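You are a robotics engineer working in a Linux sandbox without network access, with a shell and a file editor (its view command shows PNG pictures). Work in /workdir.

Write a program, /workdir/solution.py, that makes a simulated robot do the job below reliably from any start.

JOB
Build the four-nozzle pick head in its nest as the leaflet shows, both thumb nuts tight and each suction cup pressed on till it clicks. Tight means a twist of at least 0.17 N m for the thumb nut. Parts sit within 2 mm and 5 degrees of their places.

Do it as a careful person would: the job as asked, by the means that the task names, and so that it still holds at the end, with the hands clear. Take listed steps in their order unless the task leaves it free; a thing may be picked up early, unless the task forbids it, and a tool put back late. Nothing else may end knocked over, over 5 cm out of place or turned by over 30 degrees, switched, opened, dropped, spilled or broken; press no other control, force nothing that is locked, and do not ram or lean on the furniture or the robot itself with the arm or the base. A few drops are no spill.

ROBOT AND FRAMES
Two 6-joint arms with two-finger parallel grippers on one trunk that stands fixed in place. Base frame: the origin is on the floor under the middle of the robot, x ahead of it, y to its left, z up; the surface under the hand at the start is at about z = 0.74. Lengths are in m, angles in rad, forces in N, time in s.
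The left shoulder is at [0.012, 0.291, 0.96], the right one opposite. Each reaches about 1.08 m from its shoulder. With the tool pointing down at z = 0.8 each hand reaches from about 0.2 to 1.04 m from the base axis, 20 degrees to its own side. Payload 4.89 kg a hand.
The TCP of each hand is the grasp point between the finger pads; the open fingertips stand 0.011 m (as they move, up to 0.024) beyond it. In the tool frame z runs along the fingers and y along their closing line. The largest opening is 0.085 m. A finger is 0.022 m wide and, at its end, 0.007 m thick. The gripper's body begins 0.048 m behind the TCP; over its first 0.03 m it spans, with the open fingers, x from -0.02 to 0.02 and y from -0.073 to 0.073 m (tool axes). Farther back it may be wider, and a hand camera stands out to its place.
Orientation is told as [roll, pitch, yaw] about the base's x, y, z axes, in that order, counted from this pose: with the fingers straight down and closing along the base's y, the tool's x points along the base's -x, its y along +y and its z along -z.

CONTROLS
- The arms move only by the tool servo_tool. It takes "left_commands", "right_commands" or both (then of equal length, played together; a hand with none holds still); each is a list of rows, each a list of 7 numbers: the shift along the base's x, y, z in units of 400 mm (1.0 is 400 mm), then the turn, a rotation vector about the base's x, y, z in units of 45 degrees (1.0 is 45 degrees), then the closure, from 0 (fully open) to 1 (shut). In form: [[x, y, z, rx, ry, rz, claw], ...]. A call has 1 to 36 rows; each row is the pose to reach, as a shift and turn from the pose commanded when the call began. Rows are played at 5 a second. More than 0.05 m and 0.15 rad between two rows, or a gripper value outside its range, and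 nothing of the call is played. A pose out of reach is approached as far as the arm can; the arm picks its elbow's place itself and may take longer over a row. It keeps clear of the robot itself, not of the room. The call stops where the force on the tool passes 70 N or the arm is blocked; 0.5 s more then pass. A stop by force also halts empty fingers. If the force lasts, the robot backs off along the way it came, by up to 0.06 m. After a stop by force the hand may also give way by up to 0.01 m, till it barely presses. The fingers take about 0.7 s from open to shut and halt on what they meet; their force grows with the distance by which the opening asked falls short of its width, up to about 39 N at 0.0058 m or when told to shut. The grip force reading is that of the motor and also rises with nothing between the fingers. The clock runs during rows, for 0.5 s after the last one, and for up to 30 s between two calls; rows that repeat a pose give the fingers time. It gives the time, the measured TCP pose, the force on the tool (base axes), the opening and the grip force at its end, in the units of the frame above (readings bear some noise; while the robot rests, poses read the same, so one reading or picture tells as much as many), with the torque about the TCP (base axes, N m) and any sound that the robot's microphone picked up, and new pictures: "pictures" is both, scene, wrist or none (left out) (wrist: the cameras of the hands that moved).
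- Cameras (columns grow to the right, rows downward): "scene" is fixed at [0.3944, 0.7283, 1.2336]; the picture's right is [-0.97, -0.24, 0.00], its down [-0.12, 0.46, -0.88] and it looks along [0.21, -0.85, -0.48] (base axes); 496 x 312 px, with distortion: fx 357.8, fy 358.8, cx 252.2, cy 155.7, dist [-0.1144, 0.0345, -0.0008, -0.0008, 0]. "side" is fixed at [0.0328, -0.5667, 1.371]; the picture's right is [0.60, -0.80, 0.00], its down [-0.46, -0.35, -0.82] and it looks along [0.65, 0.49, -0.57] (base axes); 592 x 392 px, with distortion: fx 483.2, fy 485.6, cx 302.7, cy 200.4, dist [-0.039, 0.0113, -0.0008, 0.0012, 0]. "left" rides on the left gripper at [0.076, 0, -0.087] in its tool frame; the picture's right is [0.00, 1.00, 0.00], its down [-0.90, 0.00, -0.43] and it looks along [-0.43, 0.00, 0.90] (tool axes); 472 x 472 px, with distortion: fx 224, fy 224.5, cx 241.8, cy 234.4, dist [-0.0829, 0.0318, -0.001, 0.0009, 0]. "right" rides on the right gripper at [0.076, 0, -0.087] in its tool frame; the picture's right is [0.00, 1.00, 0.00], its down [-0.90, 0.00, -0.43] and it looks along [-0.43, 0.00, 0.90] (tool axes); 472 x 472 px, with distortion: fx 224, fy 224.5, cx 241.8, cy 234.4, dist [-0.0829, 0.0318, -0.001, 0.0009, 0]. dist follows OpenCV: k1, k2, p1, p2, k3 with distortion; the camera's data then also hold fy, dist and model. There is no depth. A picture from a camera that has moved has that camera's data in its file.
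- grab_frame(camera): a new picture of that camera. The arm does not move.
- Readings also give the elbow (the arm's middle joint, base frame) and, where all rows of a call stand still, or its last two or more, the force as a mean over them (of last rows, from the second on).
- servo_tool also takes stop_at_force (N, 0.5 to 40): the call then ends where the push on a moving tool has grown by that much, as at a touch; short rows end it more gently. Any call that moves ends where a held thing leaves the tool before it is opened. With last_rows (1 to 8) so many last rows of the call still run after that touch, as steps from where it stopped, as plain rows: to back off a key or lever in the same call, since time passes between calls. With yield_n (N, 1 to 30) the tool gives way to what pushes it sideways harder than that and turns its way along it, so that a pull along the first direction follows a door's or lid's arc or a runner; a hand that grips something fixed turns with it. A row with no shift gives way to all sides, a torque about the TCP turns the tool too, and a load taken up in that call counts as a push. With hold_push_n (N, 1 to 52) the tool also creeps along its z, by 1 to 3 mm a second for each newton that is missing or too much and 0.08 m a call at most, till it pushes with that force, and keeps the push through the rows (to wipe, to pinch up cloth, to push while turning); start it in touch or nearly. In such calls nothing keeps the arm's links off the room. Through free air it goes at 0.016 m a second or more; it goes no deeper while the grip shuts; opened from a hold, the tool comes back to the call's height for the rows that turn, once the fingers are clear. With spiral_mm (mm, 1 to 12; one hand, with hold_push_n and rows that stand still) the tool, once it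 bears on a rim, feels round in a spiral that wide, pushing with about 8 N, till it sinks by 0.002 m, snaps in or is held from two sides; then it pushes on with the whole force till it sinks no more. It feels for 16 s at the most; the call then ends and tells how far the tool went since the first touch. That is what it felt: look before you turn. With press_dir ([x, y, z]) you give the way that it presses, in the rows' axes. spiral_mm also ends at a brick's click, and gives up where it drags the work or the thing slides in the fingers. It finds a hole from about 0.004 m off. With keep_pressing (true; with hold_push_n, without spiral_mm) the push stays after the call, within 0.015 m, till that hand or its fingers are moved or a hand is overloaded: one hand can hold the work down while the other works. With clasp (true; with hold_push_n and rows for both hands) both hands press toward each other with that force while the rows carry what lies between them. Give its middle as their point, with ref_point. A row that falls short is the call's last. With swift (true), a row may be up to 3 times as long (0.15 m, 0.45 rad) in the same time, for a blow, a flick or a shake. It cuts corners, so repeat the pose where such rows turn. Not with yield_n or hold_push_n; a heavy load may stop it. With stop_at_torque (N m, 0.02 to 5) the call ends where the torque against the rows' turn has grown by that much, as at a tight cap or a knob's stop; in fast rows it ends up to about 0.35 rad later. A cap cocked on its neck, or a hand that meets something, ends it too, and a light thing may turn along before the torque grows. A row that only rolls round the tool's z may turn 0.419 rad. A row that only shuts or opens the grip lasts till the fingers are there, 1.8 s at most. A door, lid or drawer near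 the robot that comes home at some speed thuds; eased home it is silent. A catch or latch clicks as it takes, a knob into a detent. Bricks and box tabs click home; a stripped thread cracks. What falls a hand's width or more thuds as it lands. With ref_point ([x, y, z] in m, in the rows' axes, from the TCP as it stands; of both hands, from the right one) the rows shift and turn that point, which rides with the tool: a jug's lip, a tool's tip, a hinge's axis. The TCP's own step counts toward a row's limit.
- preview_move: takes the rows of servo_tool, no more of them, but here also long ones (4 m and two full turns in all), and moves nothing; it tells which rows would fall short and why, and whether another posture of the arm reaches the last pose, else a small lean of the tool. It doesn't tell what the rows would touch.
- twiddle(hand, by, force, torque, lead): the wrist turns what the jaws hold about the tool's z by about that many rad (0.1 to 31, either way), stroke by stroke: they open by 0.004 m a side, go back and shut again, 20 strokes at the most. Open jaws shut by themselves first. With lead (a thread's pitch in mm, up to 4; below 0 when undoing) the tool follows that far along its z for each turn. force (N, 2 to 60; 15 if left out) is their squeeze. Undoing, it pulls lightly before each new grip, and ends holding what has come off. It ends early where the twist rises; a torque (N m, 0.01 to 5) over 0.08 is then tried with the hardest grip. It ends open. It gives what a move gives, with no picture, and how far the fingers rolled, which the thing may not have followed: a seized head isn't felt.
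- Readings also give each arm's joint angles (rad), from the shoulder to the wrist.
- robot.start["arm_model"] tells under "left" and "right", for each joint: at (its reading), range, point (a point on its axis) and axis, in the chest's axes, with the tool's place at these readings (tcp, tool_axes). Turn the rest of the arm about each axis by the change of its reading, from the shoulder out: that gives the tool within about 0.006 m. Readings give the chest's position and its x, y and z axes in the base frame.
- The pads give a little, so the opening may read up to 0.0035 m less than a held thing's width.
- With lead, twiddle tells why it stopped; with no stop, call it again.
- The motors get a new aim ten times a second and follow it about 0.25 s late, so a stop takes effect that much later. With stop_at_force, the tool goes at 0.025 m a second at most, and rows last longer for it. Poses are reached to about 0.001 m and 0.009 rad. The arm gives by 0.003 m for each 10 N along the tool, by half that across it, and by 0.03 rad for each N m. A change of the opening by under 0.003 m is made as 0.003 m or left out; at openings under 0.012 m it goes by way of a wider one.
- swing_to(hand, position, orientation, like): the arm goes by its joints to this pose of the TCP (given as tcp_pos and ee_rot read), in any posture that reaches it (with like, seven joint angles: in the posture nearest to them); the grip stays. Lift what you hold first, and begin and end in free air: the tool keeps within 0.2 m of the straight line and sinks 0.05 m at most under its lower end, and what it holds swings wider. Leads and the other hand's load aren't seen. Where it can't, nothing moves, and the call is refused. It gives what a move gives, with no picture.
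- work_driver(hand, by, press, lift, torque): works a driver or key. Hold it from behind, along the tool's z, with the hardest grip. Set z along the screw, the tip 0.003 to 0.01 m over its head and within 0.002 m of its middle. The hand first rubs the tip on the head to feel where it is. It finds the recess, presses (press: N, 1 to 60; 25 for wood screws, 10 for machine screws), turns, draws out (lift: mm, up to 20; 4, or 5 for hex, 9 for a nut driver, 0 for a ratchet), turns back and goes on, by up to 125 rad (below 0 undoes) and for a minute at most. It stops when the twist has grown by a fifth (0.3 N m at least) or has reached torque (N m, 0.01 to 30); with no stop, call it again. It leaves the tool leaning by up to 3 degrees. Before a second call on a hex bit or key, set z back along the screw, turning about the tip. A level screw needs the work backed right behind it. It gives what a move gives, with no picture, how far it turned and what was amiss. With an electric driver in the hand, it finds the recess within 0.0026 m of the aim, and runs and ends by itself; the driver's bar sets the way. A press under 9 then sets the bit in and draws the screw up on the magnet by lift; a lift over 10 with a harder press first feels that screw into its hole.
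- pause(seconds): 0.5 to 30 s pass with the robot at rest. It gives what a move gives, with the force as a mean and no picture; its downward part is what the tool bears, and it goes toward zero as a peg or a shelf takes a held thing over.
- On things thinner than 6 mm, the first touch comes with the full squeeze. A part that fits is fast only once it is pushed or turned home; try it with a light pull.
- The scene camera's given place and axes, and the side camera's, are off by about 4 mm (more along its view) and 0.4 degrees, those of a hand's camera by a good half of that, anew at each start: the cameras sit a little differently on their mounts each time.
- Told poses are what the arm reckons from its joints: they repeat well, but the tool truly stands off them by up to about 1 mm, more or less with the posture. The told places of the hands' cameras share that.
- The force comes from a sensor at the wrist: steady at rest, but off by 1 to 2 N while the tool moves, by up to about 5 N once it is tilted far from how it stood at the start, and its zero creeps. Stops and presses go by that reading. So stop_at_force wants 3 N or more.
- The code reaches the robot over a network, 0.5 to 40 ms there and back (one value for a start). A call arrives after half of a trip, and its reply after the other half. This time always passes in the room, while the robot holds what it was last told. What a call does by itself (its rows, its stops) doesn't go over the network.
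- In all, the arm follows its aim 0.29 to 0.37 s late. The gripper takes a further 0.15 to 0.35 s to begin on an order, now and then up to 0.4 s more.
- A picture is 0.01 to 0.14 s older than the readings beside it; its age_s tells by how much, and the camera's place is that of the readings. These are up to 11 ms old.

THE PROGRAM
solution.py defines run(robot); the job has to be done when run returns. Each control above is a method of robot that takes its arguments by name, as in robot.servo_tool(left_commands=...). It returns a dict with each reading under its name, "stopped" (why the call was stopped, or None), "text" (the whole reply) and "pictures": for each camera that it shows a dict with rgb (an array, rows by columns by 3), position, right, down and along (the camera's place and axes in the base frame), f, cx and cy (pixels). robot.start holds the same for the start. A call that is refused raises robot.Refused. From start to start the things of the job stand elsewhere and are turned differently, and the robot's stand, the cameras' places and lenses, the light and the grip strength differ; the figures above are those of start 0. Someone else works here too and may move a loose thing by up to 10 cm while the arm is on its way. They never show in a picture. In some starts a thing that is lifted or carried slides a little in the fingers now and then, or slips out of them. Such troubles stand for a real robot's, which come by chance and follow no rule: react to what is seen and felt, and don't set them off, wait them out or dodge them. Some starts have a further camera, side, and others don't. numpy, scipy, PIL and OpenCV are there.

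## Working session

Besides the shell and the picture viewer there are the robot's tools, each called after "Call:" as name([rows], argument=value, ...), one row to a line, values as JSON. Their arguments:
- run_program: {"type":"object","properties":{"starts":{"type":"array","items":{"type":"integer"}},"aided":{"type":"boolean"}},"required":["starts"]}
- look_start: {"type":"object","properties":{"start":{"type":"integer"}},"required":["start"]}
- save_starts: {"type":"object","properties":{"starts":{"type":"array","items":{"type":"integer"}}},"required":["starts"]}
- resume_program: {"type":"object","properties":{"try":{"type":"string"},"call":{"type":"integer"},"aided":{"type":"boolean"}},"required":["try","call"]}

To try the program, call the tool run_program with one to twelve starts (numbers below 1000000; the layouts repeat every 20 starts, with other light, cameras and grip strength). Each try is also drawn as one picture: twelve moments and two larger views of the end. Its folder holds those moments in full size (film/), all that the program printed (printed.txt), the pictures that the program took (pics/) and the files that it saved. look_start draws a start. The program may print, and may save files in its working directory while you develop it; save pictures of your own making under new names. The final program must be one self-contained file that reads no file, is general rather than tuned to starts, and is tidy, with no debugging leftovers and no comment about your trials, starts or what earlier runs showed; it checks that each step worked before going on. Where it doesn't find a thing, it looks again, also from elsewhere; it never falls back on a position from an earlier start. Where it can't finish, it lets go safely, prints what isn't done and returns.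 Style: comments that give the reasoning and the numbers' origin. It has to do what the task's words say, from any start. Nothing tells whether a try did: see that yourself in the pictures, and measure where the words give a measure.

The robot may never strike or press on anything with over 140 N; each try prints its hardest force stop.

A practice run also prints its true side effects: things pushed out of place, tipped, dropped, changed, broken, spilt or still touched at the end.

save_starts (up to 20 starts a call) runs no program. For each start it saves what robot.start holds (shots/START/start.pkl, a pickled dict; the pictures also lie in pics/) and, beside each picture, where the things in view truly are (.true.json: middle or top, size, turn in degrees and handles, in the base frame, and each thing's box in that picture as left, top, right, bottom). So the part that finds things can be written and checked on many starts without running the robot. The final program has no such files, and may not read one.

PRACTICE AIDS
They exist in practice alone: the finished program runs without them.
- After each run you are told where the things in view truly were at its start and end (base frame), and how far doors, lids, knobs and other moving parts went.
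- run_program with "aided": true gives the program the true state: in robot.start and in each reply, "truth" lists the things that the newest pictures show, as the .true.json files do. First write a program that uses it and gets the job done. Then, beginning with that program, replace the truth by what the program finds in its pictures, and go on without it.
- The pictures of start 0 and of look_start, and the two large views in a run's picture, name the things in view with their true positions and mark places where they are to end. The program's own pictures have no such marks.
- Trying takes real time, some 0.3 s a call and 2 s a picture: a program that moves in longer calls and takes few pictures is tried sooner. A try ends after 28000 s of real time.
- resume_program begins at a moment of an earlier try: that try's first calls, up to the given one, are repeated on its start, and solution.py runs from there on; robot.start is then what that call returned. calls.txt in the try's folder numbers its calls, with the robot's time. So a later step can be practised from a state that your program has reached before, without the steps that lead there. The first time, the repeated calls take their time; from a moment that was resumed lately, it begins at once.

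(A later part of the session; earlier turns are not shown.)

```bash
cd /workdir && cat src/00_head.py src/10_arm.py src/20_view.py
```

```text
import functools
import re

import cv2
import numpy as np
from scipy import ndimage
from scipy.optimize import least_squares
from scipy.spatial.transform import Rotation

# ---------------------------------------------------------------- arm and gripper

TOOL_DOWN = np.diag([-1.0, 1.0, -1.0])      # the tool's axes at zero roll, pitch and yaw
UP = np.array([0.0, 0.0, 1.0])
FULL_GAP = 0.0853

# Link lengths, from robot.start["arm_model"] turned back to zero readings.
SIDE_OFFSET, UPPER_ARM, FOREARM, WRIST_LINK, HAND_LENGTH = 0.134, 0.425, 0.392, 0.100, 0.242


class Setback(Exception):
    """A step did not work out; whoever catches this looks again and tries anew."""


def unit(v):
    return v / np.maximum(np.linalg.norm(v, axis=-1, keepdims=True), 1e-12)


def cross(a, b):
    return np.array([a[1] * b[2] - a[2] * b[1], a[2] * b[0] - a[0] * b[2], a[0] * b[1] - a[1] * b[0]])


def wrap(angle, period=2 * np.pi):
    return (angle + period / 2) % period - period / 2


def turn(rotvec):
    return cv2.Rodrigues(np.asarray(rotvec, float))[0]


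def heading(angle):
    return np.array([np.cos(angle), np.sin(angle), 0.0])


def swing_onto(a, b):
    """The shortest turn, as a rotation vector, that takes direction a to direction b."""
    normal = cross(a, b)
    return unit(normal) * np.arctan2(np.linalg.norm(normal), a @ b)


def tool_axes(yaw, tilt=0.0):
    """The tool turned by yaw and leaning about its closing line; tilt > 0 lifts the camera."""
    return turn(UP * yaw) @ turn([0.0, tilt, 0.0]) @ TOOL_DOWN


def tip_reach(gap):
    """How far the fingertips stand beyond the TCP: they swing on 57.5 mm parallel links,
    from 11 mm when open to 24 mm when shut."""
    return np.sqrt(0.0575 ** 2 - (gap / 2 - 0.0057) ** 2) - 0.0333


def hand_boxes(gap):
    """The hand's outline as boxes (x from, x to, y from, y to, z from, z to) in the tool frame:
    pads, their backing, knuckles and links, then body, flange, connector box and camera."""
    half, tip = gap / 2, tip_reach(gap)
    finger = [(-0.011, 0.011, half, half + 0.008, tip - 0.038, tip),
              (-0.008, 0.008, half + 0.008, half + 0.013, tip - 0.038, tip - 0.006),
              (-0.014, 0.014, half, half + 0.022, tip - 0.050, tip - 0.038),
              (-0.020, 0.020, half / 2, half + 0.033, tip - 0.075, tip - 0.044),
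              (-0.020, 0.020, 0.0, 0.055 + half / 2, -0.095, -0.048)]
    mirrored = [(a, b, -d, -c, e, f) for a, b, c, d, e, f in finger]
    return np.array(finger + mirrored + [(-0.038, 0.038, -0.038, 0.038, -0.200, -0.100),
                                         (-0.056, -0.030, -0.018, 0.018, -0.125, -0.082),
                                         (0.062, 0.100, -0.016, 0.016, -0.120, -0.084)])


class Link:
    """The connection to the robot; it keeps the newest readings for both arms."""

    def __init__(self, robot):
        self.robot, self.reply = robot, robot.start

    def call(self, control, **arguments):
        reply = getattr(self.robot, control)(**arguments)
        if "clock" in reply:
            self.reply = reply
        return reply

    def heard(self, *sounds):
        """Whether the microphone picked up one of these sounds in the last call."""
        return any(sound in line for line in re.findall(r"heard: (.*)", self.reply["text"]) for sound in sounds)


class Arm:
    """One arm. Its poses are in the work frame: the told pose plus `offset`, which the
    calibration finds so that both arms agree on where the bench and the nest are."""

    def __init__(self, link, side):
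        start = link.robot.start
        self.link, self.side = link, side
        self.sign = 1.0 if side == "left" else -1.0
        self.base = np.add(start["chest position"], start["arm_model"][side]["point"][0])
        self.offset = np.zeros(3)
        self.mount = np.zeros(6)            # the camera's turn and shift from its told place
        self.camera_bias = []               # told camera place less the one the told TCP implies
        self.take_over()

    def read(self, name):
        return np.array(self.link.reply[f"{self.side}_{name}"], float)

    pos = property(lambda self: self.read("tcp_pos") + self.offset)
    axes = property(lambda self: Rotation.from_euler("xyz", self.read("ee_rot")).as_matrix() @ TOOL_DOWN)
    gap = property(lambda self: float(self.read("finger_gap")))
    force = property(lambda self: self.read("contact_force"))
    aim = property(lambda self: (self.told_aim + self.offset, self.aim_axes))

    def posture(self, pos, axes):
        """Elbow-up inverse kinematics: spare reach, the last joint's angle, the elbow, the first
        wrist joint, the wrist's centre and the direction of the parallel joint axes."""
        wrist = pos - HAND_LENGTH * axes[:, 2]
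        w = wrist - self.base
        swing = np.arctan2(w[1], w[0]) + np.arcsin(self.sign * SIDE_OFFSET / max(np.hypot(w[0], w[1]), 0.14))
        out, across = heading(swing), heading(swing + np.pi / 2)
        link = unit(cross(axes[:, 2], across))
        w = w - WRIST_LINK * link
        far, high = w @ out, w[2]
        span = np.hypot(far, high)
        bend = np.arccos(np.clip((span ** 2 - UPPER_ARM ** 2 - FOREARM ** 2) / (2 * UPPER_ARM * FOREARM), -1, 1))
        lean = np.arctan2(far, high) - np.arctan2(FOREARM * np.sin(bend), UPPER_ARM + FOREARM * np.cos(bend))
        elbow = self.base + UPPER_ARM * (np.sin(lean) * out + np.cos(lean) * UP)
        roll = np.arctan2(cross(axes[:, 0], link) @ axes[:, 2], -link @ axes[:, 0])
        spare = min(UPPER_ARM + FOREARM - span, span - 0.2)
        return spare, roll, elbow, self.base + far * out + high * UP, wrist, across

    def reaches(self, pos, axes, spare=0.004):
        """The last joint ends at 3.05 rad; 2.85 leaves room for corrections."""
        left, roll = self.posture(pos, axes)[:2]
        return left > spare and abs(roll) < 2.85

    # Rows count from the commanded pose, which is not told. The joints stick and slip by about
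    # 0.5 mm round it, so it is reckoned from the rows sent, and readings only mend it on average.

    def take_over(self):
        """Goes on from how hand and fingers stand, after a control that moved them by itself."""
        self.closure = float(np.clip(1 - self.gap / FULL_GAP, 0, 1))
        self.lose_track()

    def lose_track(self, turned=True):
        self.told_aim, self.sightings = self.read("tcp_pos"), 0
        if turned:
            self.aim_axes = self.axes

    def arrived(self, pose, free):
        self.told_aim, self.aim_axes = pose[0] - self.offset, pose[1]
        if free:
            miss = self.read("tcp_pos") - self.told_aim
            twist = Rotation.from_matrix(self.axes @ self.aim_axes.T).as_rotvec()
            if np.linalg.norm(miss) > 0.0025 or np.linalg.norm(twist) > 0.02:
                self.sightings = 0
            self.sightings += 1
            share = max(1 / self.sightings, 0.15)
            self.told_aim = self.told_aim + share * miss
            self.aim_axes = turn(twist * (share if np.linalg.norm(twist) > 0.012 else 0.1)) @ self.aim_axes

    def line(self, start, end, speed=1.0, count=None):
        """Poses along an eased straight line. The wrist rolls the way that stays inside its range."""
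        swing = swing_onto(start[1][:, 2], end[1][:, 2])
        spin = Rotation.from_matrix((turn(swing) @ start[1]).T @ end[1]).as_rotvec()[2]
        spin += 2 * np.pi * np.round((self.posture(*end)[1] - self.posture(*start)[1] - spin) / (2 * np.pi))
        # The easing peaks at 1.25 times the mean step; rows may be 0.05 m and 0.15 rad apart.
        need = max(np.linalg.norm(end[0] - start[0]) / 0.038, np.hypot(np.linalg.norm(swing), spin) / 0.115)
        count = count or max(1, int(np.ceil(need / speed)))
        s = np.arange(1, count + 1) / count
        s = s - 0.25 * np.sin(2 * np.pi * s) / (2 * np.pi)
        return [(start[0] + k * (end[0] - start[0]), turn(k * swing) @ start[1] @ turn(UP * k * spin)) for k in s]

    def split(self, start, end):
        """One step as one row, or as several where it is too long for one."""
        angle = np.linalg.norm(cv2.Rodrigues(end[1] @ start[1].T)[0])
        return [end] if np.linalg.norm(end[0] - start[0]) < 0.049 and angle < 0.147 else self.line(start, end)

    def rows(self, poses):
        pos, axes = self.aim
        return {f"{self.side}_commands": [
            [*map(float, (p - pos) / 0.4),
             *map(float, Rotation.from_matrix(a @ axes.T).as_rotvec() / (np.pi / 4)), self.closure]
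            for p, a in poses]}

    def play(self, poses, free=True, **options):
        """Plays poses, 20 rows a call so that none turns by half a turn. Returns why it stopped.
        `free` says that the move ends in free air."""
        poses = [pose for a, b in zip([self.aim] + poses, poses) for pose in self.split(a, b)]
        for i in range(0, len(poses), 20):
            part = poses[i:i + 20]
            turning = not np.allclose(part[-1][1], self.aim_axes, atol=0.01)
            stopped = self.link.call("servo_tool", **self.rows(part), **options)["stopped"]
            if stopped or "hold_push_n" in options:
                self.lose_track(turning)
                return stopped
            self.arrived(part[-1], free)
        return None

    def move(self, pos=None, axes=None, speed=1.0, **options):
        end = (self.aim[0] if pos is None else np.asarray(pos, float), self.aim_axes if axes is None else axes)
        return self.play(self.line(self.aim, end, speed), **options)

    def shift(self, by, speed=1.0, **options):
        return self.move(self.aim[0] + by, None, speed, **options)

    def stay(self, rows=1, **options):
        return self.play([self.aim] * rows, free=False, **options)

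    def set_gap(self, gap):
        self.closure = float(np.clip(1 - gap / FULL_GAP, 0, 1))
        self.stay()


def move_both(arms, ends):
    """Both hands at once, for the survey."""
    count = max(len(arm.line(arm.aim, end)) for arm, end in zip(arms, ends))
    lines = [arm.line(arm.aim, end, count=count) for arm, end in zip(arms, ends)]
    for i in range(0, count, 20):
        rows = {}
        for arm, line in zip(arms, lines):
            rows.update(arm.rows(line[i:i + 20]))
        stopped = arms[0].link.call("servo_tool", **rows)["stopped"]
        for arm, line in zip(arms, lines):
            arm.lose_track() if stopped else arm.arrived(line[i:i + 20][-1], True)
        if stopped:
            return


# ---------------------------------------------------------------- pictures

BENCH = 0.740
CAMERA_PLACE = np.array([0.0756, 0.0, -0.0868])     # in the tool frame
CAMERA_AXES = np.array([[0.0, -0.9029, -0.4299], [1.0, 0.0, 0.0], [0.0, -0.4299, 0.9029]])  # right, down, along
BOX_CORNERS = np.array([[i, j, k] for i in (0, 1) for j in (2, 3) for k in (4, 5)])


def ramp(x, low, high):
    return np.clip((x - low) / (high - low), 0, 1)


def sample(image, uv, outside=0.0):
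    """Bilinear values of an image at pixel places of any shape."""
    flat = np.asarray(uv, np.float32).reshape(-1, 2)
    grid = np.resize(flat, (len(flat) // 256 + 1, 256, 2))
    values = cv2.remap(image, grid, None, cv2.INTER_LINEAR, borderValue=(outside,) * 3)
    return values.reshape(-1, *image.shape[2:])[:len(flat)].reshape(uv.shape[:-1] + image.shape[2:])


def fill_hull(image, uv, value=1):
    hull = cv2.convexHull(np.round(np.clip(uv, -5000, 5000) * 16).astype(np.int32))
    cv2.fillConvexPoly(image, hull, value, cv2.LINE_8, 4)


class View:
    """One picture of a hand camera, with its geometry and its colours relative to the bench."""

    def __init__(self, arm, picture):
        self.arm, self.gap = arm, arm.gap
        self.rgb = np.ascontiguousarray(picture["rgb"], np.uint8)
        self.focal = np.array([picture["f"], picture.get("fy", picture["f"])], float)
        self.middle = np.array([picture["cx"], picture["cy"]], float)
        self.dist = np.array(picture.get("dist", np.zeros(5)), float)
        self.told_axes = Rotation.from_matrix(np.array([picture[k] for k in ("right", "down", "along")]).T).as_matrix()
        # The told camera places carry one steady shift against the told TCP, which is taken out.
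        self.told_place = np.array(picture["position"], float)
        self.tool_axes = self.told_axes @ CAMERA_AXES.T
        arm.camera_bias.append(self.told_place - self.tool_axes @ CAMERA_PLACE - arm.read("tcp_pos"))
        self.refresh()
        self.clear = self.beside_hand()
        self.read_colours()

    def refresh(self):
        """Applies the arm's present calibration."""
        arm = self.arm
        told = self.told_place - np.mean(arm.camera_bias[:16], axis=0) + arm.offset
        self.tool_pos = told - self.tool_axes @ CAMERA_PLACE
        self.axes = self.told_axes @ turn(arm.mount[:3])
        self.place = told + self.tool_axes @ arm.mount[3:]

    def project(self, points):
        """Pixel places; points behind the lens or far outside its field land far off the picture."""
        p = (points - self.place) @ self.axes
        depth = np.maximum(p[..., 2], 1e-3)
        x, y = np.clip(p[..., 0] / depth, -3, 3), np.clip(p[..., 1] / depth, -3, 3)
        k1, k2, p1, p2, _ = self.dist
        r2 = x * x + y * y
        k = 1 + r2 * (k1 + k2 * r2)
        bent = np.stack([x * k + 2 * p1 * x * y + p2 * (r2 + 2 * x * x),
                         y * k + p1 * (r2 + 2 * y * y) + 2 * p2 * x * y], -1)
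        return bent * self.focal + self.middle

    def normals(self, points, out, up):
        """Outward normals, in the picture, of edges that run square to `out` and `up`."""
        uv = self.project(points)
        normals = unit(self.project(points + 1e-4 * np.cross(up, out)) - uv)[:, ::-1] * [1, -1]
        return normals * np.sign(np.sum((self.project(points + 1e-4 * out) - uv) * normals, 1))[:, None]

    def scale(self, point):
        """Pixels per metre at a point."""
        return self.focal[0] / max((point - self.place) @ self.axes[:, 2], 0.01)

    def sees(self, points):
        return sample(self.clear, self.project(np.asarray(points, float))) > 0.99

    def beside_hand(self):
        """1 where the picture shows the room, 0 on the hand. The margin covers the camera's mount
        being unknown at first."""
        hand = np.zeros(self.rgb.shape[:2], np.uint8)
        for box in hand_boxes(self.gap)[:10]:
            fill_hull(hand, self.project(self.tool_pos + box[BOX_CORNERS] @ self.tool_axes.T))
        margin = 2 if self.arm.mount.any() else 10
        hand = cv2.dilate(hand, cv2.getStructuringElement(cv2.MORPH_ELLIPSE, (2 * margin + 1,) * 2))
        hand[[0, 1, -2, -1]] = hand[:, [0, 1, -2, -1]] = 1
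        return (1 - hand).astype(np.float32)

    def read_colours(self):
        """Log ratios to the bench's light blue, which take out exposure and colour cast:
        `light` (green), `red` (red over green) and `blue` (blue over green)."""
        logs = np.log(cv2.GaussianBlur(self.rgb.astype(np.float32), (0, 0), 0.6) + 6)
        light, red, blue = logs[..., 1], logs[..., 0] - logs[..., 1], logs[..., 2] - logs[..., 1]
        bench = (self.clear > 0) & (blue - red > 0.17) & (blue - red < 0.65) & (blue > 0.02) & (light > np.log(60))
        if bench.sum() < 2000:
            bench = self.clear > 0
        self.logs = np.dstack([c - np.median(c[bench]) for c in (light, red, blue)])


def look(arm):
    return View(arm, arm.link.call("grab_frame", camera=arm.side)["pictures"][arm.side])


def camera_at(place, yaw, tilt=0.0):
    """The tool pose that puts the camera at a place."""
    axes = tool_axes(yaw, tilt)
    return np.asarray(place, float) - axes @ CAMERA_PLACE, axes
```

```bash
cd /workdir && cat src/30_things.py src/40_fit.py
```

```text
# ---------------------------------------------------------------- the things and their shapes
# All sizes were measured by fitting outlines to calibrated pictures. Tables are in mm.

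# Weights on (light, red, blue) that are higher on a thing than on what lies round it.
BRIGHT, DARK, PALE = (1.0, 0.0, 0.0), (-1.0, 0.0, 0.0), (0.6, 1.5, -1.5)
RED, BRASS, BLUE = (0.0, 0.9, 0.0), (0.0, 0.2, -1.5), (-0.25, -0.9, 0.9)
RUBBER = (-0.45, 1.8, -1.8)     # dark, and a little warmer than the nest's black
STEEL = (0.0, 0.0, 0.0)         # mirrors its surroundings, so a step of either sign counts

PITCHES = np.array([-39.0, -13.0, 13.0, 39.0]) / 1000       # nozzle places 1 to 4 along the block
STUDS = np.array([-76.0, 76.0]) / 1000
RACK_HOLES = np.array([[x, 25.9, 4.0] for x in (-63, -21, 21, 63)]) / 1000
RACK_DEPTH = 0.014

# Round parts: tint, bore radius at the foot and at the top, convex pieces as (height, radius) rings.
ROUND = {
    "bush": (BRASS, (4.0, 4.0), [[(0.2, 7.8), (25.8, 7.8)]]),
    "sleeve": (RED, (3.3, 3.3), [[(0.2, 6.9), (33.8, 6.9)]]),
    "nut": (DARK, (3.0, 3.0), [[(0.2, 7.0), (4.0, 7.0)], [(4.2, 12.1), (14.0, 12.1)]]),
    "black cup": (RUBBER, (0.0, 0.0), [[(0.2, 6.3), (12.0, 6.3)], [(11.5, 6.0), (13.5, 7.6), (21.0, 9.9)]]),
    "blue cup": (BLUE, (0.0, 0.0), [[(0.2, 6.0), (10.0, 6.0), (11.5, 5.2)], [(10.0, 5.2), (15.5, 5.2)],
                                    [(15.0, 5.1), (20.0, 7.8), (21.0, 7.8)]]),
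    "shaft": (STEEL, (0.0, 0.0), [[(0.2, 4.0), (58.0, 4.0), (65.5, 3.0)], [(21.0, 7.5), (30.5, 7.5)],
                                 [(31.0, 5.5), (43.0, 5.5)]]),
}
HEIGHT = {"bush": 0.026, "sleeve": 0.034, "nut": 0.014, "black cup": 0.021, "blue cup": 0.021, "shaft": 0.066,
          "block": 0.024, "bar": 0.008}
RING = np.array([heading(a) for a in np.arange(32) * np.pi / 16])


def rectangle(x0, x1, y0, y1, z, skip, tint, side=0):
    """Edge points about 7 mm apart, as rows: place, outward direction, tint, side. `side` says
    where the camera has to be for the edge to stand out: 1 inside, -1 outside, 0 anywhere."""
    corners = np.array([[x0, y0, z], [x1, y0, z], [x1, y1, z], [x0, y1, z]], float)
    rows = []
    for a, b in zip(corners, np.roll(corners, -1, 0)):
        length, along = np.linalg.norm(b - a), unit(b - a)
        for s in np.linspace(skip, length - skip, int(length / 7) + 2):
            rows.append([*(a + s * along) / 1000, *cross(along, UP), *tint, side])
    return rows


def circles(xs, y, z, radius, tint):
    return [[*np.array([x, y / 1000, z / 1000]) + out * radius / 1000, *out, *tint, 0] for x in xs for out in RING[::2]]


# Flat things: x along, z up from the foot. The nest's origin is the middle of its pocket, and its
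# yellow label lies toward -y. The leaflet's origin is the middle of its lower edge.
EDGES = {kind: np.array(rows) for kind, rows in {
    "nest": rectangle(-112, 112, -34, 30, 9.3, 8, DARK, 1) + rectangle(-86.3, 86.3, -17.5, 17.5, 16, 3, DARK, -1)
    + rectangle(-30.2, 30.2, -33.1, -25.8, 10.6, 1.5, BRASS),
    "block": rectangle(-86, 86, -17, 17, 24, 3, BRIGHT) + circles(PITCHES, 0, 24, 7.9, DARK),
    "bar": rectangle(-86, 86, -13, 13, 8, 5, BLUE, 1) + circles(PITCHES, 0, 8, 4.3, DARK) + circles(STUDS, 0, 8, 3.3, DARK),
    "rack": rectangle(-84, 84, -50, 50, 10, 8, PALE, 1),
    "shaft rack": rectangle(-84, 84, -50, 50, 18, 8, PALE, 1),
}.items()}

# Upright solids: middle x, y, half lengths, corner radius, top.
SOLIDS = {kind: np.array(rows, float) / 1000 for kind, rows in {
    "nest": [(0, -2, 108, 28, 4, 10), (0, 21.5, 94, 4, 0, 16), (0, -21.5, 94, 4, 0, 16), (90, 0, 4, 25, 0, 16),
             (-90, 0, 4, 25, 0, 16)] + [(x, y, 0, 0, 3.5, 13) for x in (-103, 103) for y in (-25, 21)],
    "block": [(0, 0, 86, 17, 0, 24), (0, 0, 93, 5, 0, 17), (-76, 0, 0, 0, 3, 74), (76, 0, 0, 0, 3, 74)],
    "bar": [(0, 0, 83, 10, 3, 8)],
    "rack": [(0, 0, 79, 45, 5, 10)] + [(x, y, 0, 0, 2.5, 15) for x in (-63, -21, 21, 63) for y in (-26, 26)],
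    "shaft rack": [(0, 0, 79, 45, 5, 18)] + [(x, -26, 0, 0, 3.8, 23) for x in (-63, -21, 21, 63)],
}.items()}


def distance_to(solids, points):
    """Distance from each point to the nearest solid, below zero inside. A solid is a row
    (x, y, yaw, half length, half width, corner radius, top) and reaches down to the bench."""
    if not len(solids):
        return np.full(points.shape[:-1], 1.0)
    if len(solids) > 1 and points.size * len(solids) > 3e5:     # one by one, to save memory
        return functools.reduce(np.minimum, (distance_to(solid[None], points) for solid in solids))
    x, y, yaw, half_length, half_width, radius, top = solids.T
    dx, dy = points[..., 0, None] - x, points[..., 1, None] - y
    a = np.abs(dx * np.cos(yaw) + dy * np.sin(yaw)) - half_length
    b = np.abs(dy * np.cos(yaw) - dx * np.sin(yaw)) - half_width
    beside = np.hypot(np.maximum(a, 0), np.maximum(b, 0)) + np.minimum(np.maximum(a, b), 0) - radius
    above = points[..., 2, None] - top
    return np.min(np.hypot(np.maximum(beside, 0), np.maximum(above, 0)) + np.minimum(np.maximum(beside, above), 0), -1)


def solids_near(things, point, radius):
    solids = np.vstack([np.zeros((0, 7))] + [thing.solids() for thing in things])
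    reach = radius + np.hypot(solids[:, 3], solids[:, 4]) + solids[:, 5]
    return solids[np.hypot(*(solids[:, :2] - point[:2]).T) < reach]


def along_axis(axis):
    return turn(swing_onto(UP, axis)) if axis[2] > -0.999 else np.diag([1.0, -1.0, -1.0])


class Thing:
    """A part or fixture: `pos` is the middle of its foot, and the z of `axes` points to its top."""

    def __init__(self, kind, pos, axes=np.eye(3)):
        self.kind, self.pos, self.axes = kind, np.array(pos, float), np.array(axes, float)
        self.round = kind in ROUND
        self.fitted = False                 # built into the pick head
        self.score = 0.0                    # how well the pictures bore it out
        self.views = []                     # close views of it where it now is

    yaw = property(lambda self: np.arctan2(self.axes[1, 0], self.axes[0, 0]))
    axis = property(lambda self: self.axes[:, 2])
    middle = property(lambda self: self.pos + self.axis * HEIGHT.get(self.kind, 0.02) / 2)
    upright = property(lambda self: self.axis[2] > 0.96)
    lying = property(lambda self: abs(self.axis[2]) < 0.96)
    racked = property(lambda self: self.kind == "shaft" and self.upright)    # it can't stand by itself

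    def copy(self):
        return Thing(self.kind, self.pos, self.axes)

    def flipped(self):
        return Thing(self.kind, self.world(UP * HEIGHT[self.kind]), self.axes * [1, -1, -1])

    def world(self, local):
        return self.pos + np.asarray(local) @ self.axes.T

    def local(self, points):
        return (points - self.pos) @ self.axes

    def pieces(self):
        return [np.array(piece) / 1000 for piece in ROUND[self.kind][2]]

    def solids(self):
        if not self.round:
            return np.array([[*self.world([x, y, 0])[:2], self.yaw, a, b, r, self.pos[2] + top]
                             for x, y, a, b, r, top in SOLIDS[self.kind]])
        rows = []
        for piece in self.pieces():
            ends, radius = self.world(piece[[0, -1], :1] * UP), piece[:, 1].max()
            run = ends[1] - ends[0]
            shape = (np.hypot(*run[:2]) / 2, radius, 0, ends[:, 2].max() + radius) if self.lying \
                else (0, 0, radius, ends[:, 2].max())
            rows.append([*ends.mean(0)[:2], np.arctan2(run[1], run[0]), *shape])
        return np.array(rows)

    def hulls(self):
        """The corner points of a round part's convex pieces."""
        return [self.world(np.vstack([h * UP + r * RING for h, r in piece])) for piece in self.pieces()]

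    def corners(self):
        """Points on a thing's surface, to keep it clear of others when it is carried."""
        if self.round:
            return np.vstack(self.hulls())[::4]
        return self.world(EDGES[self.kind][:, :3] * [1.08, 1, 0])

    def foothold(self):
        """The middle of where a round part touches the ground."""
        corners = np.vstack(self.hulls())
        return corners[corners[:, 2] < corners[:, 2].min() + 0.0004].mean(0) - UP * 0.0002

    def outline(self, view):
        """The edges that a view should show: points, their outward normals in the picture, tints."""
        if not self.round:
            rows = EDGES[self.kind]
            points, out = self.world(rows[:, :3]), rows[:, 3:6] @ self.axes.T
            keep = rows[:, 9] * np.sum((view.place - points) * out, 1) <= 0
            return points[keep], view.normals(points[keep], out[keep], self.axis), rows[keep, 6:9]
        tint, bores, _ = ROUND[self.kind]
        parts = []
        for corners in self.hulls():
            uv = view.project(corners)
            order = cv2.convexHull(uv.astype(np.float32), returnPoints=False)[:, 0]
            order = np.append(order, order[0])
            steps = np.diff(uv[order], axis=0)
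            normals = unit(steps[:, ::-1] * [1, -1])
            run = np.append(0, np.cumsum(np.hypot(*steps.T)))
            at = np.interp(np.linspace(0, run[-1], 40, endpoint=False), run, np.arange(len(run)))
            i, rest = at.astype(int), at[:, None] % 1
            parts.append((corners[order[i]] * (1 - rest) + corners[order[i + 1]] * rest, normals[i],
                          uv[order[:-1]], normals))
        points, normals = [], []
        for part in parts:
            uv, keep = view.project(part[0]), np.ones(40, bool)
            for other in parts:
                if other is not part:
                    keep &= np.max(np.sum((uv[:, None] - other[2]) * other[3], -1), 1) > -0.1
            points.append(part[0][keep])
            normals.append(part[1][keep])
        tints = [tint] * sum(map(len, points))
        facing = unit(view.place - self.middle) @ self.axis
        if abs(facing) > 0.55 and bores[int(facing > 0)]:
            out = RING[::2] @ self.axes.T
            depth = HEIGHT[self.kind] - 0.0005 if facing > 0 else 0.0005
            points.append(self.pos + self.axis * depth + out * bores[int(facing > 0)] / 1000)
            normals.append(view.normals(points[-1], out, self.axis))
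            tints += [DARK] * len(out)
        return np.vstack(points), np.vstack(normals), np.array(tints)


# ---------------------------------------------------------------- fitting outlines to pictures

def visible_outline(thing, view, others):
    """The outline less what the hand, the picture's border or the solids `others` hide."""
    points, normals, tints = thing.outline(view)
    keep = view.sees(points)
    if len(others) and keep.any():
        rays = points[:, None] + unit(view.place - points)[:, None] * np.arange(0.002, 0.06, 0.004)[:, None]
        keep &= distance_to(others, rays).min(1) > -0.0005
    return points[keep], normals[keep], tints[keep]


def contrast(step, tints):
    """How much a step in the colour logs looks like going from the thing to its surroundings."""
    return np.where(tints.any(-1), np.sum(step * tints, -1), np.linalg.norm(step * [0.7, 1.5, 1.5], axis=-1))


def find_edges(view, points, normals, tints, reach):
    """Looks `reach` pixels either way along each normal for the sharpest step in colour that has
    the right sign. Returns how far out it lies and whether there is one."""
    steps = np.arange(-np.ceil(2 * reach) - 2.5, np.ceil(2 * reach) + 3) / 2
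    lines = view.project(points)[:, None] + steps[:, None] * normals[:, None]
    lines = lines + np.array([-0.8, 0, 0.8])[:, None, None, None] * (normals[:, ::-1] * [1, -1])[:, None]
    rgb, logs = sample(view.rgb, lines).mean(0), sample(view.logs, lines).mean(0)
    slope = np.linalg.norm(rgb[:, 3:] - rgb[:, :-3], axis=2)
    fall = contrast(logs[:, :-3] - logs[:, 3:], tints[:, None])
    places = (steps[3:] + steps[:-3]) / 2
    peak = (slope[:, 1:-1] >= slope[:, :-2]) & (slope[:, 1:-1] >= slope[:, 2:]) & (fall[:, 1:-1] > 0.05)
    merit = peak * np.sqrt(np.abs(slope * fall))[:, 1:-1] / (1 + (places[1:-1] / (reach + 1)) ** 2)
    k, i = np.arange(len(points)), merit.argmax(1) + 1
    a, b, c = slope[k, i - 1], slope[k, i], slope[k, i + 1]
    return places[i] + 0.25 * (a - c) / np.minimum(a - 2 * b + c, -1e-6), merit.max(1) > 0


def measure(thing, view, others, reach):
    """For the edges found: points, pixels per metre of their shift along x, y and z, and misses in
    pixels."""
    points, normals, tints = visible_outline(thing, view, others)
    if not len(points):
        return points, points, np.zeros(0)
    miss, found = find_edges(view, points, normals, tints, reach)
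    moved = view.project(points[:, None] + np.vstack([np.zeros(3), np.eye(3)]) * 1e-4)
    gain = np.sum((moved[:, 1:] - moved[:, :1]) * normals[:, None], 2) / 1e-4
    return points[found], gain[found], miss[found]


def solve(rows, misses, spread, start, scale):
    """Least squares with Cauchy weights; `spread` and `start` are each unknown's prior width and
    its present distance from the prior's middle."""
    step = np.zeros(len(spread))
    for _ in range(6):
        weighted = rows / (1 + ((misses - rows @ step) / scale) ** 2)[:, None]
        step = np.linalg.solve(weighted.T @ rows + np.diag(spread ** -2.0), weighted.T @ misses - start / spread ** 2)
    return step


def nudge(thing, step):
    """Shifts a thing by step[:3] and turns it about its middle by step[3:]."""
    middle, rotation = thing.middle, turn(step[3:])
    thing.pos = middle + step[:3] + rotation @ (thing.pos - middle)
    thing.axes = rotation @ thing.axes


FLAT = np.eye(6)[[0, 1, 5]] * [[0.01], [0.01], [0.2]]       # the ways a thing may move, and how far
SLIDE = FLAT[:2]
RISE = np.eye(6)[[2]] * 0.005
FREE = np.eye(6) * [0.01, 0.01, 0.01, 0.2, 0.2, 0.2]


def refine(thing, views, others, ways, reaches=(3, 2, 1.5)):
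    """Moves a thing along `ways` till its outline lies on the edges in the pictures."""
    for reach in reaches:
        found = [measure(thing, view, others, reach) for view in views]
        points, gain, miss = (np.concatenate([f[i] for f in found]) for i in range(3))
        if len(miss) < 8:
            break
        rows = np.hstack([gain, np.cross(points - thing.middle, gain)]) @ ways.T
        nudge(thing, solve(rows, miss, np.ones(len(ways)), 0, 0.3 + reach / 5) @ ways)
    return thing


def calibrate(arms, things, views):
    """Fits the flat things, both camera mounts and both arms' offsets together. The priors are the
    errors that the robot's description gives: 0.25 degrees and 2.5 mm a mount, 1 mm an arm."""
    spread = np.concatenate([np.repeat([0.004, 0.0025, 0.0005], 3)] * 2 + [np.ones(3 * len(things))])
    for reach in (6, 4, 3, 2, 1.5, 1.5):
        rows, misses = [], []
        for k, thing in enumerate(things):
            others = solids_near([t for t in things if t is not thing], thing.pos, 0.15)
            for view in views:
                if np.linalg.norm(view.place - thing.pos) < 0.42:
                    points, gain, miss = measure(thing, view, others, reach)
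                    row, a = np.zeros((len(miss), len(spread))), 9 * arms.index(view.arm)
                    row[:, a:a + 9] = -np.hstack([np.cross(points - view.place, gain) @ view.axes,
                                                  gain @ view.tool_axes, gain])
                    row[:, 18 + 3 * k:21 + 3 * k] = np.hstack([gain, np.cross(points - thing.middle, gain)]) @ FLAT.T
                    rows.append(row)
                    misses.append(miss)
        start = np.concatenate([np.append(arm.mount, arm.offset) for arm in arms] + [np.zeros(3 * len(things))])
        # The edges of one picture share its pose error, so the priors count threefold against them.
        step = solve(np.vstack(rows), np.concatenate(misses), spread / 3, start, 0.3 + reach / 5)
        for i, arm in enumerate(arms):
            arm.mount, arm.offset = arm.mount + step[9 * i:9 * i + 6], arm.offset + step[9 * i + 6:9 * i + 9]
        for k, thing in enumerate(things):
            nudge(thing, step[18 + 3 * k:21 + 3 * k] @ FLAT)
        for view in views:
            view.refresh()
```

```bash
cd /workdir && cat src/50_find.py src/60_scene.py
```

```text
# ---------------------------------------------------------------- finding things

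CELL = 0.002


class Mosaic:
    """The colours on a level plane, blended from the views; those from straight above count most."""

    def __init__(self, views, height, low, high, sharp=12):
        self.low = np.array(low, float)
        x, y = np.meshgrid(np.arange(low[0], high[0], CELL), np.arange(low[1], high[1], CELL), indexing="ij")
        self.points = np.stack([x, y, np.full_like(x, height)], -1)
        total, weight = np.zeros(x.shape + (3,), np.float32), np.zeros(x.shape, np.float32)
        for view in views:
            uv = view.project(self.points)
            share = sample(view.clear, uv) * unit(view.place - self.points)[..., 2] ** sharp
            total += share[..., None] * sample(view.logs, uv)
            weight += share
        self.seen = weight > 0.5 ** sharp
        self.logs = self.seen[..., None] * total / np.maximum(weight, 1e-9)[..., None]

    def best_match(self, image, shape, size, yaws):
        """Where a shape, a function of its own x and y that gives weights, fits an image best:
        score, place and yaw."""
        x, y = np.meshgrid(*[np.arange(-size, size + 1e-4, CELL, np.float32)] * 2, indexing="ij")
        best = (-np.inf, None, 0.0)
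        for yaw in yaws:
            kernel = shape(x * np.cos(yaw) + y * np.sin(yaw), y * np.cos(yaw) - x * np.sin(yaw))
            scores = cv2.filter2D(image.astype(np.float32), -1, kernel.astype(np.float32), borderType=cv2.BORDER_CONSTANT)
            if scores.max() > best[0]:
                best = (scores.max(), self.points[np.unravel_index(scores.argmax(), scores.shape)], yaw)
        return best[0], np.append(best[1][:2], BENCH), best[2]


def framed(half_length, half_width, frame=0.008):
    """Weights for a rectangle that stands out from a frame round it; a perfect match scores 1."""
    def shape(x, y):
        out = np.maximum(np.abs(x) - half_length, np.abs(y) - half_width)
        inside, border, ring = out < 0, (out < 0) & (out > -frame), (out > 0) & (out < frame)
        return 0.5 * inside / inside.sum() + 0.5 * border / border.sum() - ring / ring.sum()
    return shape


def shades(logs):
    """Soft masks for the colours of the job. In these logs the racks read (0.2, 0.2, -0.2), the bar
    (-0.4, -0.35, 0.45) and the nest (-1, 0.15, -0.1); shadows change the light but not the colour."""
    light, red, blue = np.moveaxis(logs, -1, 0)
    dark = ramp(-light, 0.3, 0.8) * ramp(red - blue, -0.15, 0.0) * ramp(-red, -0.55, -0.35) * ramp(blue, -0.4, -0.22)
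    return {DARK: dark, RUBBER: dark,
            STEEL: ramp(red - blue, -0.25, -0.1) * ramp(-red, -0.55, -0.35) * ramp(blue, -0.45, -0.3),
            PALE: ramp(red - blue, 0.1, 0.26) * ramp(light, -0.6, -0.3) * ramp(blue, -0.5, -0.35),
            BLUE: ramp(blue - red, 0.15, 0.55),
            RED: ramp(red, 0.45, 0.9) * ramp(red + blue, 0.2, 0.5),
            BRASS: ramp(-blue, 0.17, 0.3) * ramp(-red - 0.55 * blue, -0.14, -0.06) * ramp(red, 0.02, 0.08)}


FLAT_LOOKS = {"nest": (DARK, 0.112, 0.032, 0.010), "rack": (PALE, 0.084, 0.050, 0.014),
              "shaft rack": (PALE, 0.084, 0.050, 0.018),
              "block": (PALE, 0.087, 0.017, 0.022), "bar": (BLUE, 0.086, 0.013, 0.008)}


def find_flat(kind, views, low, high, known, allowed=None):
    """The best place for a flat thing within an area, apart from the things already known."""
    tint, half_length, half_width, height = FLAT_LOOKS[kind]
    mosaic = Mosaic(views, BENCH + height, low, high)
    taken = distance_to(solids_near([t for t in known if not t.round], mosaic.points[0, 0], 2.0),
                        mosaic.points * [1, 1, 0]) < 0.002
    if allowed:
        taken |= ~allowed(mosaic.points)
    score, place, yaw = mosaic.best_match(shades(mosaic.logs)[tint] * ~taken, framed(half_length, half_width),
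                                          0.124, np.radians(np.arange(-180, 0, 3)))
    thing = Thing(kind, place, turn(UP * yaw))
    thing.score = score
    return thing


def ground(solids, points):
    """The height of what a part would rest on at these places; pegs and studs don't count."""
    height = np.full(points.shape[:-1], BENCH)
    for solid in solids[solids[:, 3] > 0]:
        height = np.where(distance_to(solid[None], points * [1, 1, 0]) < 0, np.maximum(height, solid[6]), height)
    return height


def resting(kind, middle, level, axis=UP):
    """A round part with its axis along `axis`, its middle over a place and its lowest point on a level."""
    thing = Thing(kind, np.append(middle[:2], 0.0) - axis * HEIGHT[kind] / 2, along_axis(axis))
    thing.pos[2] += level - thing.foothold()[2]
    return thing


def fallen_axes(kind):
    """The ways a part can lie: cups slope from lip to body, and a nut may lean on an edge."""
    rings = np.vstack(ROUND[kind][2])
    slope = (rings[-1, 1] - rings[0, 1]) / (rings[-1, 0] - rings[0, 0]) * ("cup" in kind)
    if kind == "nut":
        return [unit(heading(a) + UP * rise) for a in np.arange(10) * np.pi / 5 for rise in (0.2, 0.7, 1.8)] + [-UP]
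    if kind == "shaft":
        return [unit(heading(a) - UP * 0.06) for a in np.arange(40) * np.pi / 20]
    if kind in ("bush", "sleeve"):
        return [heading(a) for a in np.arange(10) * np.pi / 10]
    return [unit(heading(a) + UP * slope) for a in np.arange(20) * np.pi / 10] + [-UP]


def ways_of(thing):
    """Upright parts can only slide; one that has fallen may rest on an edge, so it is free."""
    if not thing.round:
        return FLAT
    if abs(thing.axis[2]) > 0.999:
        return SLIDE
    return np.vstack([SLIDE, RISE, np.hstack([np.zeros((2, 3)), 0.2 * thing.axes.T[:2]])])


def best_views(views, point, count=6):
    """The nearest views of a point, passing over those from a direction already taken."""
    chosen = []
    for view in sorted((v for v in views if v.sees(point)), key=lambda v: np.linalg.norm(v.place - point)):
        if all(unit(view.place - point) @ unit(v.place - point) < 0.985 for v in chosen):
            chosen.append(view)
    return chosen[:count]


def scan(thing, views, solids, radius):
    """Slides a part over the ground round its place, to where its outline has the most contrast."""
    steps = np.arange(-radius, radius + 1e-4, 0.0015)
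    shifts = np.stack([*np.meshgrid(steps, steps), np.zeros((len(steps),) * 2)], -1).reshape(-1, 3)
    foothold = thing.foothold()
    shifts[:, 2] = ground(solids, foothold + shifts) - foothold[2]
    total, count = np.zeros(len(shifts)), 1
    for view in views:
        points, normals, tints = visible_outline(thing, view, solids)
        uv = view.project(points) + (view.project(thing.middle + shifts) - view.project(thing.middle))[:, None]
        probe = normals * max(1.2, 0.001 * view.scale(thing.middle))
        fall = contrast(sample(view.logs, uv - probe) - sample(view.logs, uv + probe), tints)
        total, count = total + np.tanh(fall / 0.5).sum(1), count + len(points)
    thing.pos += shifts[total.argmax()]
    thing.score = total.max() / count
    return thing


def rate(thing, views, solids):
    """How well the pictures bear a thing out: the share of its outline that lies on an edge. A round
    part also has to stand out from what is round it there, and to have its colour."""
    votes, colours = [np.zeros(0)], [np.zeros(1)]
    for view in views:
        points, normals, tints = visible_outline(thing, view, solids)
        if len(points):
            miss, found = find_edges(view, points, normals, tints, 2)
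            scale = view.scale(thing.middle)
            slack = 0.5 + 0.0003 * scale            # edge noise plus the arm's own error
            votes.append(found * np.exp(-0.5 * (miss / slack) ** 2))
            if thing.round:
                tint = ROUND[thing.kind][0]
                inner, outer = (sample(view.logs, view.project(points) + normals * by * scale) for by in (-0.002, 0.0025))
                votes[-1] *= ramp(contrast(inner - outer, tints), 0.05, 0.27) if tint != STEEL else 1
                colours.append(shades(inner)[tint][(tints == tint).all(1)])
    votes = np.concatenate(votes)
    return votes.sum() / max(len(votes), 20) * (ramp(np.concatenate(colours).mean(), 0.15, 0.5) if thing.round else 1)


SURE = 0.6          # parts rate 0.6 to 0.95 where they are, and other shapes below 0.5


def identify(kinds, place, views, fixtures, radius=0.009, first=None):
    """The best guess at which of these kinds rests near a place, and how. Most stand upright."""
    views, solids = best_views(views, place), solids_near(fixtures, place, 0.1)
    best = Thing(kinds[0], place)
    for fallen in (False, True):
        guesses = [scan(resting(kind, place, ground(solids, place), axis), views[:4 if fallen else 6], solids, radius)
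                   for kind in kinds for axis in (fallen_axes(kind) if fallen else [UP])]
        blank = max(t.score for t in guesses) < 0.04
        if first and fallen != first.upright:
            guesses.append(first)
        for thing in sorted(guesses, key=lambda t: -t.score)[:4]:
            if thing.score > 0.05:
                refine(thing, views, solids, ways_of(thing), (4, 3, 2, 2, 1.5) if fallen else (3, 2, 1.5))
                if fallen and not thing.lying:
                    thing = resting(thing.kind, thing.middle, ground(solids, thing.middle), UP * np.sign(thing.axis[2]))
                    refine(thing, views, solids, SLIDE)
                sunk = -distance_to(solids, np.vstack(thing.hulls())).min()
                thing.score = rate(thing, views, solids) * ramp(-sunk, -0.004, -0.0025)
                best = max(best, thing, key=lambda t: t.score)
        if best.score > SURE + 0.1 or blank:
            break
    return best


def blobs_of(tint, mosaic, free, fixtures):
    """The places where a colour makes a small blob, the plainest first."""
    image = shades(mosaic.logs)[tint]
    for thing in fixtures:
        # On a fixture of its own colour a part only shows as a darker spot.
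        on = distance_to(thing.solids(), mosaic.points * [1, 1, 0])
        if (thing.kind, tint) in (("nest", DARK), ("bar", BLUE)) and (on < -0.003).any():
            light = mosaic.logs[..., 0]
            image = np.where(on < 0.002, image * ramp(np.median(light[on < -0.003]) - light, 0.05, 0.4), image)
        elif thing.kind == "block" and tint not in (RED, BRASS, BLUE):
            image = image * (on > 0.001)
    # What a 30 mm square of the colour explains is no small part.
    image = ndimage.gaussian_filter(image * free, 2.2)
    blobs = image - np.maximum(ndimage.grey_opening(image, 15), 0.5 * ndimage.gaussian_filter(image, 7))
    peaks = (blobs == ndimage.maximum_filter(blobs, 7)) & (blobs > 0.06)
    return mosaic.points[peaks][np.argsort(-blobs[peaks])[:24]]


def busy_places(mosaic, free):
    """Places 18 mm apart on all that isn't plain, from the middle of the area outward."""
    detail = np.linalg.norm(mosaic.logs - ndimage.gaussian_filter(mosaic.logs, (3, 3, 0)), axis=-1) * free
    places = mosaic.points[4::9, 4::9][ndimage.uniform_filter(detail, 9)[4::9, 4::9] > 0.04]
    return places[np.argsort(np.linalg.norm(places - mosaic.points.mean((0, 1)), axis=1))[:200]]


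def find_parts(wanted, views, low, high, scene, allowed, sought=None):
    """Up to wanted[kind] loose parts of each kind in an area. Colour blobs give the candidates, and
    their outlines in the pictures decide. The kind that is sought is also tried wherever else
    something shows, as a part can hide on its own colour."""
    mosaic = Mosaic(views, BENCH + 0.016, low, high, sharp=6)
    known, fixtures = [t for t in scene.things if t.round], scene.fixtures()
    free = allowed(mosaic.points) & mosaic.seen
    free &= distance_to(solids_near(known, mosaic.points[0, 0], 2.0), mosaic.points * [1, 1, 0]) > 0.001
    trials = [([kind for kind in kinds if wanted[kind]], blobs_of(ROUND[kinds[0]][0], mosaic, free, fixtures))
              for kinds in (["sleeve"], ["bush"], ["blue cup"], ["nut", "black cup"])]
    if wanted.get(sought):
        trials.append(([sought], busy_places(mosaic, free)))
    found = []
    for kinds, places in trials:
        for place in places:
            sure = [t for t in found if t.score > SURE]
            short = any(sum(t.kind == kind for t in sure) < wanted[kind] for kind in kinds)
            if short and all(np.linalg.norm((t.middle - place)[:2]) > 0.012 for t in sure):
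                thing = identify(kinds, place, views, fixtures)
                ruled_out = [t.middle for t in known + sure] + scene.refuted * bool(thing.score < SURE + 0.1)
                if thing.score > 0.3 and all(np.linalg.norm(thing.middle - other) > 0.012 for other in ruled_out):
                    found.append(thing)
    parts = []
    for thing in sorted(found, key=lambda t: -t.score):
        apart = all(np.linalg.norm(thing.middle - t.middle) > 0.012 for t in parts)
        if apart and sum(t.kind == thing.kind for t in parts) < wanted[thing.kind]:
            parts.append(thing)
    return parts


def settle(guess, views, fixtures):
    """Fits a flat thing level on the bench or, as it may have fallen on something, raised and askew."""
    views, solids = best_views(views, guess.middle, 8), solids_near(fixtures, guess.middle, 0.15)
    best = guess.copy()
    for rise in (0.0, 0.005, 0.012, 0.02) if views else ():
        thing = Thing(guess.kind, guess.pos + UP * rise, guess.axes)
        refine(thing, views, solids, FREE if rise else FLAT, (8, 6, 4, 3, 2, 1.5))
        thing.score = rate(thing, views, solids) - 0.08 * (rise > 0)
        best = max(best, thing, key=lambda t: t.score)
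    return best


def groove_on_top(bush, views):
    """Whether the end taken as a bush's top is the one with the groove, a dark line 20.7 mm up."""
    around, along = np.linspace(-0.9, 0.9, 9)[:, None, None], np.arange(-2.4, 2.5, 0.4)[:, None] / 1000
    dips = np.zeros(2)
    for view in views:
        front = unit(bush.local(view.place) * [1, 1, 0])
        wall = 0.008 * (np.cos(around) * front + np.sin(around) * cross(UP, front))
        for end, height in enumerate((0.0207, HEIGHT["bush"] - 0.0207)):
            points = bush.world(wall + UP * (height + along))
            light = sample(view.logs[..., 0], view.project(points)).mean(0)
            dips[end] += view.sees(points).all() * (min(light[:5].max(), light[-5:].max()) - light[3:-3].min())
    return dips[0] >= dips[1]


def find_leaflet(views, nest):
    """The middle of the leaflet's lower edge and its yaw: 0.424 m of white with the bench before it."""
    def shape(x, y):
        board, before = (np.abs(x) < 0.212) & (y > 0) & (y < 0.02), (np.abs(x) < 0.222) & (y > -0.01) & (y < 0.02)
        return board / board.sum() - (before & ~board) / (before & ~board).sum()
    mosaic = Mosaic(views, BENCH + 0.003, nest.pos[:2] + [0.06, -0.4], nest.pos[:2] + [0.36, 0.4])
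    _, place, yaw = mosaic.best_match(shades(mosaic.logs)[PALE], shape, 0.224, np.radians(np.arange(-110, -69, 2)))
    return Thing("leaflet", place, turn(UP * yaw))


# ---------------------------------------------------------------- room for the hand

LEAFLET_LEAN = 0.57         # it leans back by this much for each metre of height
WALL = 0.19                 # behind the leaflet's lower edge


@functools.lru_cache(None)
def hand_points(gap_mm, fine):
    """Points on the hand's surface in the tool frame, and how uncertain the outline is at each."""
    points, doubt = [], []
    for box in hand_boxes(gap_mm / 1000):
        fingertip = box[5] > 0
        spacing = (0.004 if fingertip else 0.009) * (1 if fine else 2)
        ticks = [np.linspace(a, b, int(np.ceil((b - a) / spacing)) + 1) for a, b in box.reshape(3, 2)]
        grid = np.stack(np.meshgrid(*ticks), -1).reshape(-1, 3)
        points.append(grid[((grid == box[::2]) | (grid == box[1::2])).any(1)])
        doubt.append(np.full(len(points[-1]), 0.0 if fingertip else 0.003))
    return np.vstack(points), np.concatenate(doubt)


class Scene:
    """What is known to be on the bench."""

    def __init__(self):
        self.things, self.leaflet = [], None
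        self.strange = np.zeros((0, 7))     # solids over whatever else the survey showed
        self.refuted = []                   # places where a close look showed no part after all

    def all(self, *kinds):
        return [thing for thing in self.things if thing.kind in kinds]

    def loose(self, *kinds):
        return [thing for thing in self.all(*kinds) if not thing.fitted]

    def fixtures(self):
        """The things that a small part can rest on."""
        return [thing for thing in self.things if not thing.round]

    def one(self, kind):
        return self.all(kind)[0]

    def solids(self, point, radius, without=()):
        near = np.hypot(*(self.strange[:, :2] - point[:2]).T) < radius
        return np.vstack([solids_near([t for t in self.things if t not in without], point, radius), self.strange[near]])

    def before_leaflet(self, points):
        """Distance from the leaflet and from the wall behind it."""
        x, y, z = np.moveaxis(self.leaflet.local(points), -1, 0)
        face = (LEAFLET_LEAN * z - y) / np.hypot(1, LEAFLET_LEAN)
        side = np.abs(x) - 0.214
        return np.minimum(np.where(np.minimum(face, side) > 0, np.hypot(face, side), np.maximum(face, side)), WALL - y)

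    def note_strangers(self, mosaic):
        """Covers what is neither bench nor a known thing with posts. Their height isn't seen, so it is
        taken as 30 mm and rises toward the middle of a large patch, up to 0.15 m."""
        known = distance_to(solids_near(self.things, mosaic.points[0, 0], 2.0), mosaic.points * [1, 1, 0]) < 0.016
        odd = (np.hypot(mosaic.logs[..., 1], mosaic.logs[..., 2]) > 0.15) & ~known & (self.before_leaflet(mosaic.points) > 0.012)
        depth = ndimage.distance_transform_edt(ndimage.binary_opening(odd, iterations=2)) * CELL
        depth = ndimage.maximum_filter(depth, 7)[3::7, 3::7]
        places, tops = mosaic.points[3::7, 3::7][depth > 0], np.clip(depth[depth > 0], 0.03, 0.15)
        self.strange = np.column_stack([places[:, :2], np.zeros((len(tops), 3)), np.full(len(tops), 0.009), BENCH + tops])

    def avoid(self, place):
        """Marks a place where something unseen was felt."""
        self.strange = np.vstack([self.strange, [place[0], place[1], 0, 0, 0, 0.015, BENCH + 0.03]])

    def room(self, arm, pose, gap, solids):
        """The hand's clearance at a pose from what stands up beside it; below zero if it is out of
        reach, or within 1 mm of what lies under the fingertips."""
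        if not (arm.reaches(*pose) and arm.reaches(pose[0] + UP * 0.05, pose[1])):
            return -1.0
        local, doubt = hand_points(round(gap * 1000), True)
        points = pose[0] + local @ pose[1].T
        _, _, elbow, first_joint, wrist, _ = arm.posture(*pose)
        joints = np.array([first_joint, wrist, (first_joint + wrist) / 2, 0.75 * first_joint + 0.25 * elbow])
        # The wrist's housings reach 60 mm from their axes.
        points, doubt = np.vstack([points, joints]), np.append(doubt, [0.075] * len(joints))
        lows = points[:, 2] - doubt
        near = lows < solids[:, 6].max(initial=0) + 0.012
        under = solids[:, 6] < lows.min() + 0.001
        below, beside = (np.min(distance_to(solids[which], points[near]) - doubt[near], initial=1) for which in (under, ~under))
        if min(below, lows.min() - BENCH) < 0.001:
            return -0.001
        return min(beside, np.min(self.before_leaflet(points) - doubt) - 0.003, 0.012)

    def lift_needed(self, points, solids, margin):
        """How far points have to rise to pass over everything by a margin."""
        x, y, z = self.leaflet.local(points).T
        lift = max(margin - z.min(), np.max(np.minimum((y + margin) / LEAFLET_LEAN, 0.29) - z,
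                                            where=np.abs(x) < 0.214 + margin, initial=0))
        points = points[points[:, 2] < solids[:, 6].max(initial=0) + margin]
        for top in np.unique(solids[:, 6]):
            over = distance_to(solids[solids[:, 6] == top], points * [1, 1, 0]) < margin
            lift = np.max(top + margin - points[:, 2], where=over, initial=lift)
        return lift

    def route(self, arm, end, load=None):
        """Poses from the hand's aim to `end`: straight up, across as low as what stands between allows,
        so that a part which slips doesn't fall far, and straight down. `load` is the held thing with
        its pose in the tool frame."""
        local = hand_points(round(arm.gap * 1000), False)[0]
        if load:
            local = np.vstack([local, load.corners()])
        line = [arm.aim] + arm.line(arm.aim, end, speed=0.3)
        heights = []
        for pos, axes in line:
            solids = self.solids(pos, 0.13)
            heights.append(pos[2] + self.lift_needed(pos + local @ axes.T, solids, 0.012))
        # Neighbouring poses share their need, as the arm lags and rounds its corners.
        heights = ndimage.maximum_filter1d(heights, 5, mode="nearest")
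        for _ in range(12):
            heights = np.maximum(heights, ndimage.maximum_filter1d(heights, 3, mode="nearest") - 0.012)
        across = [(np.append(pos[:2], z), axes) for (pos, axes), z in zip(line, heights)]
        poses = []
        if across[0][0][2] > arm.aim[0][2] + 0.002:
            poses += arm.line(arm.aim, across[0], speed=0.6) + across[:1]
        poses += across[3:-1:3] + across[-1:]
        if across[-1][0][2] > end[0][2] + 0.0002:
            poses += across[-1:] * 2 + arm.line(across[-1], end, speed=0.5)
        return poses
```

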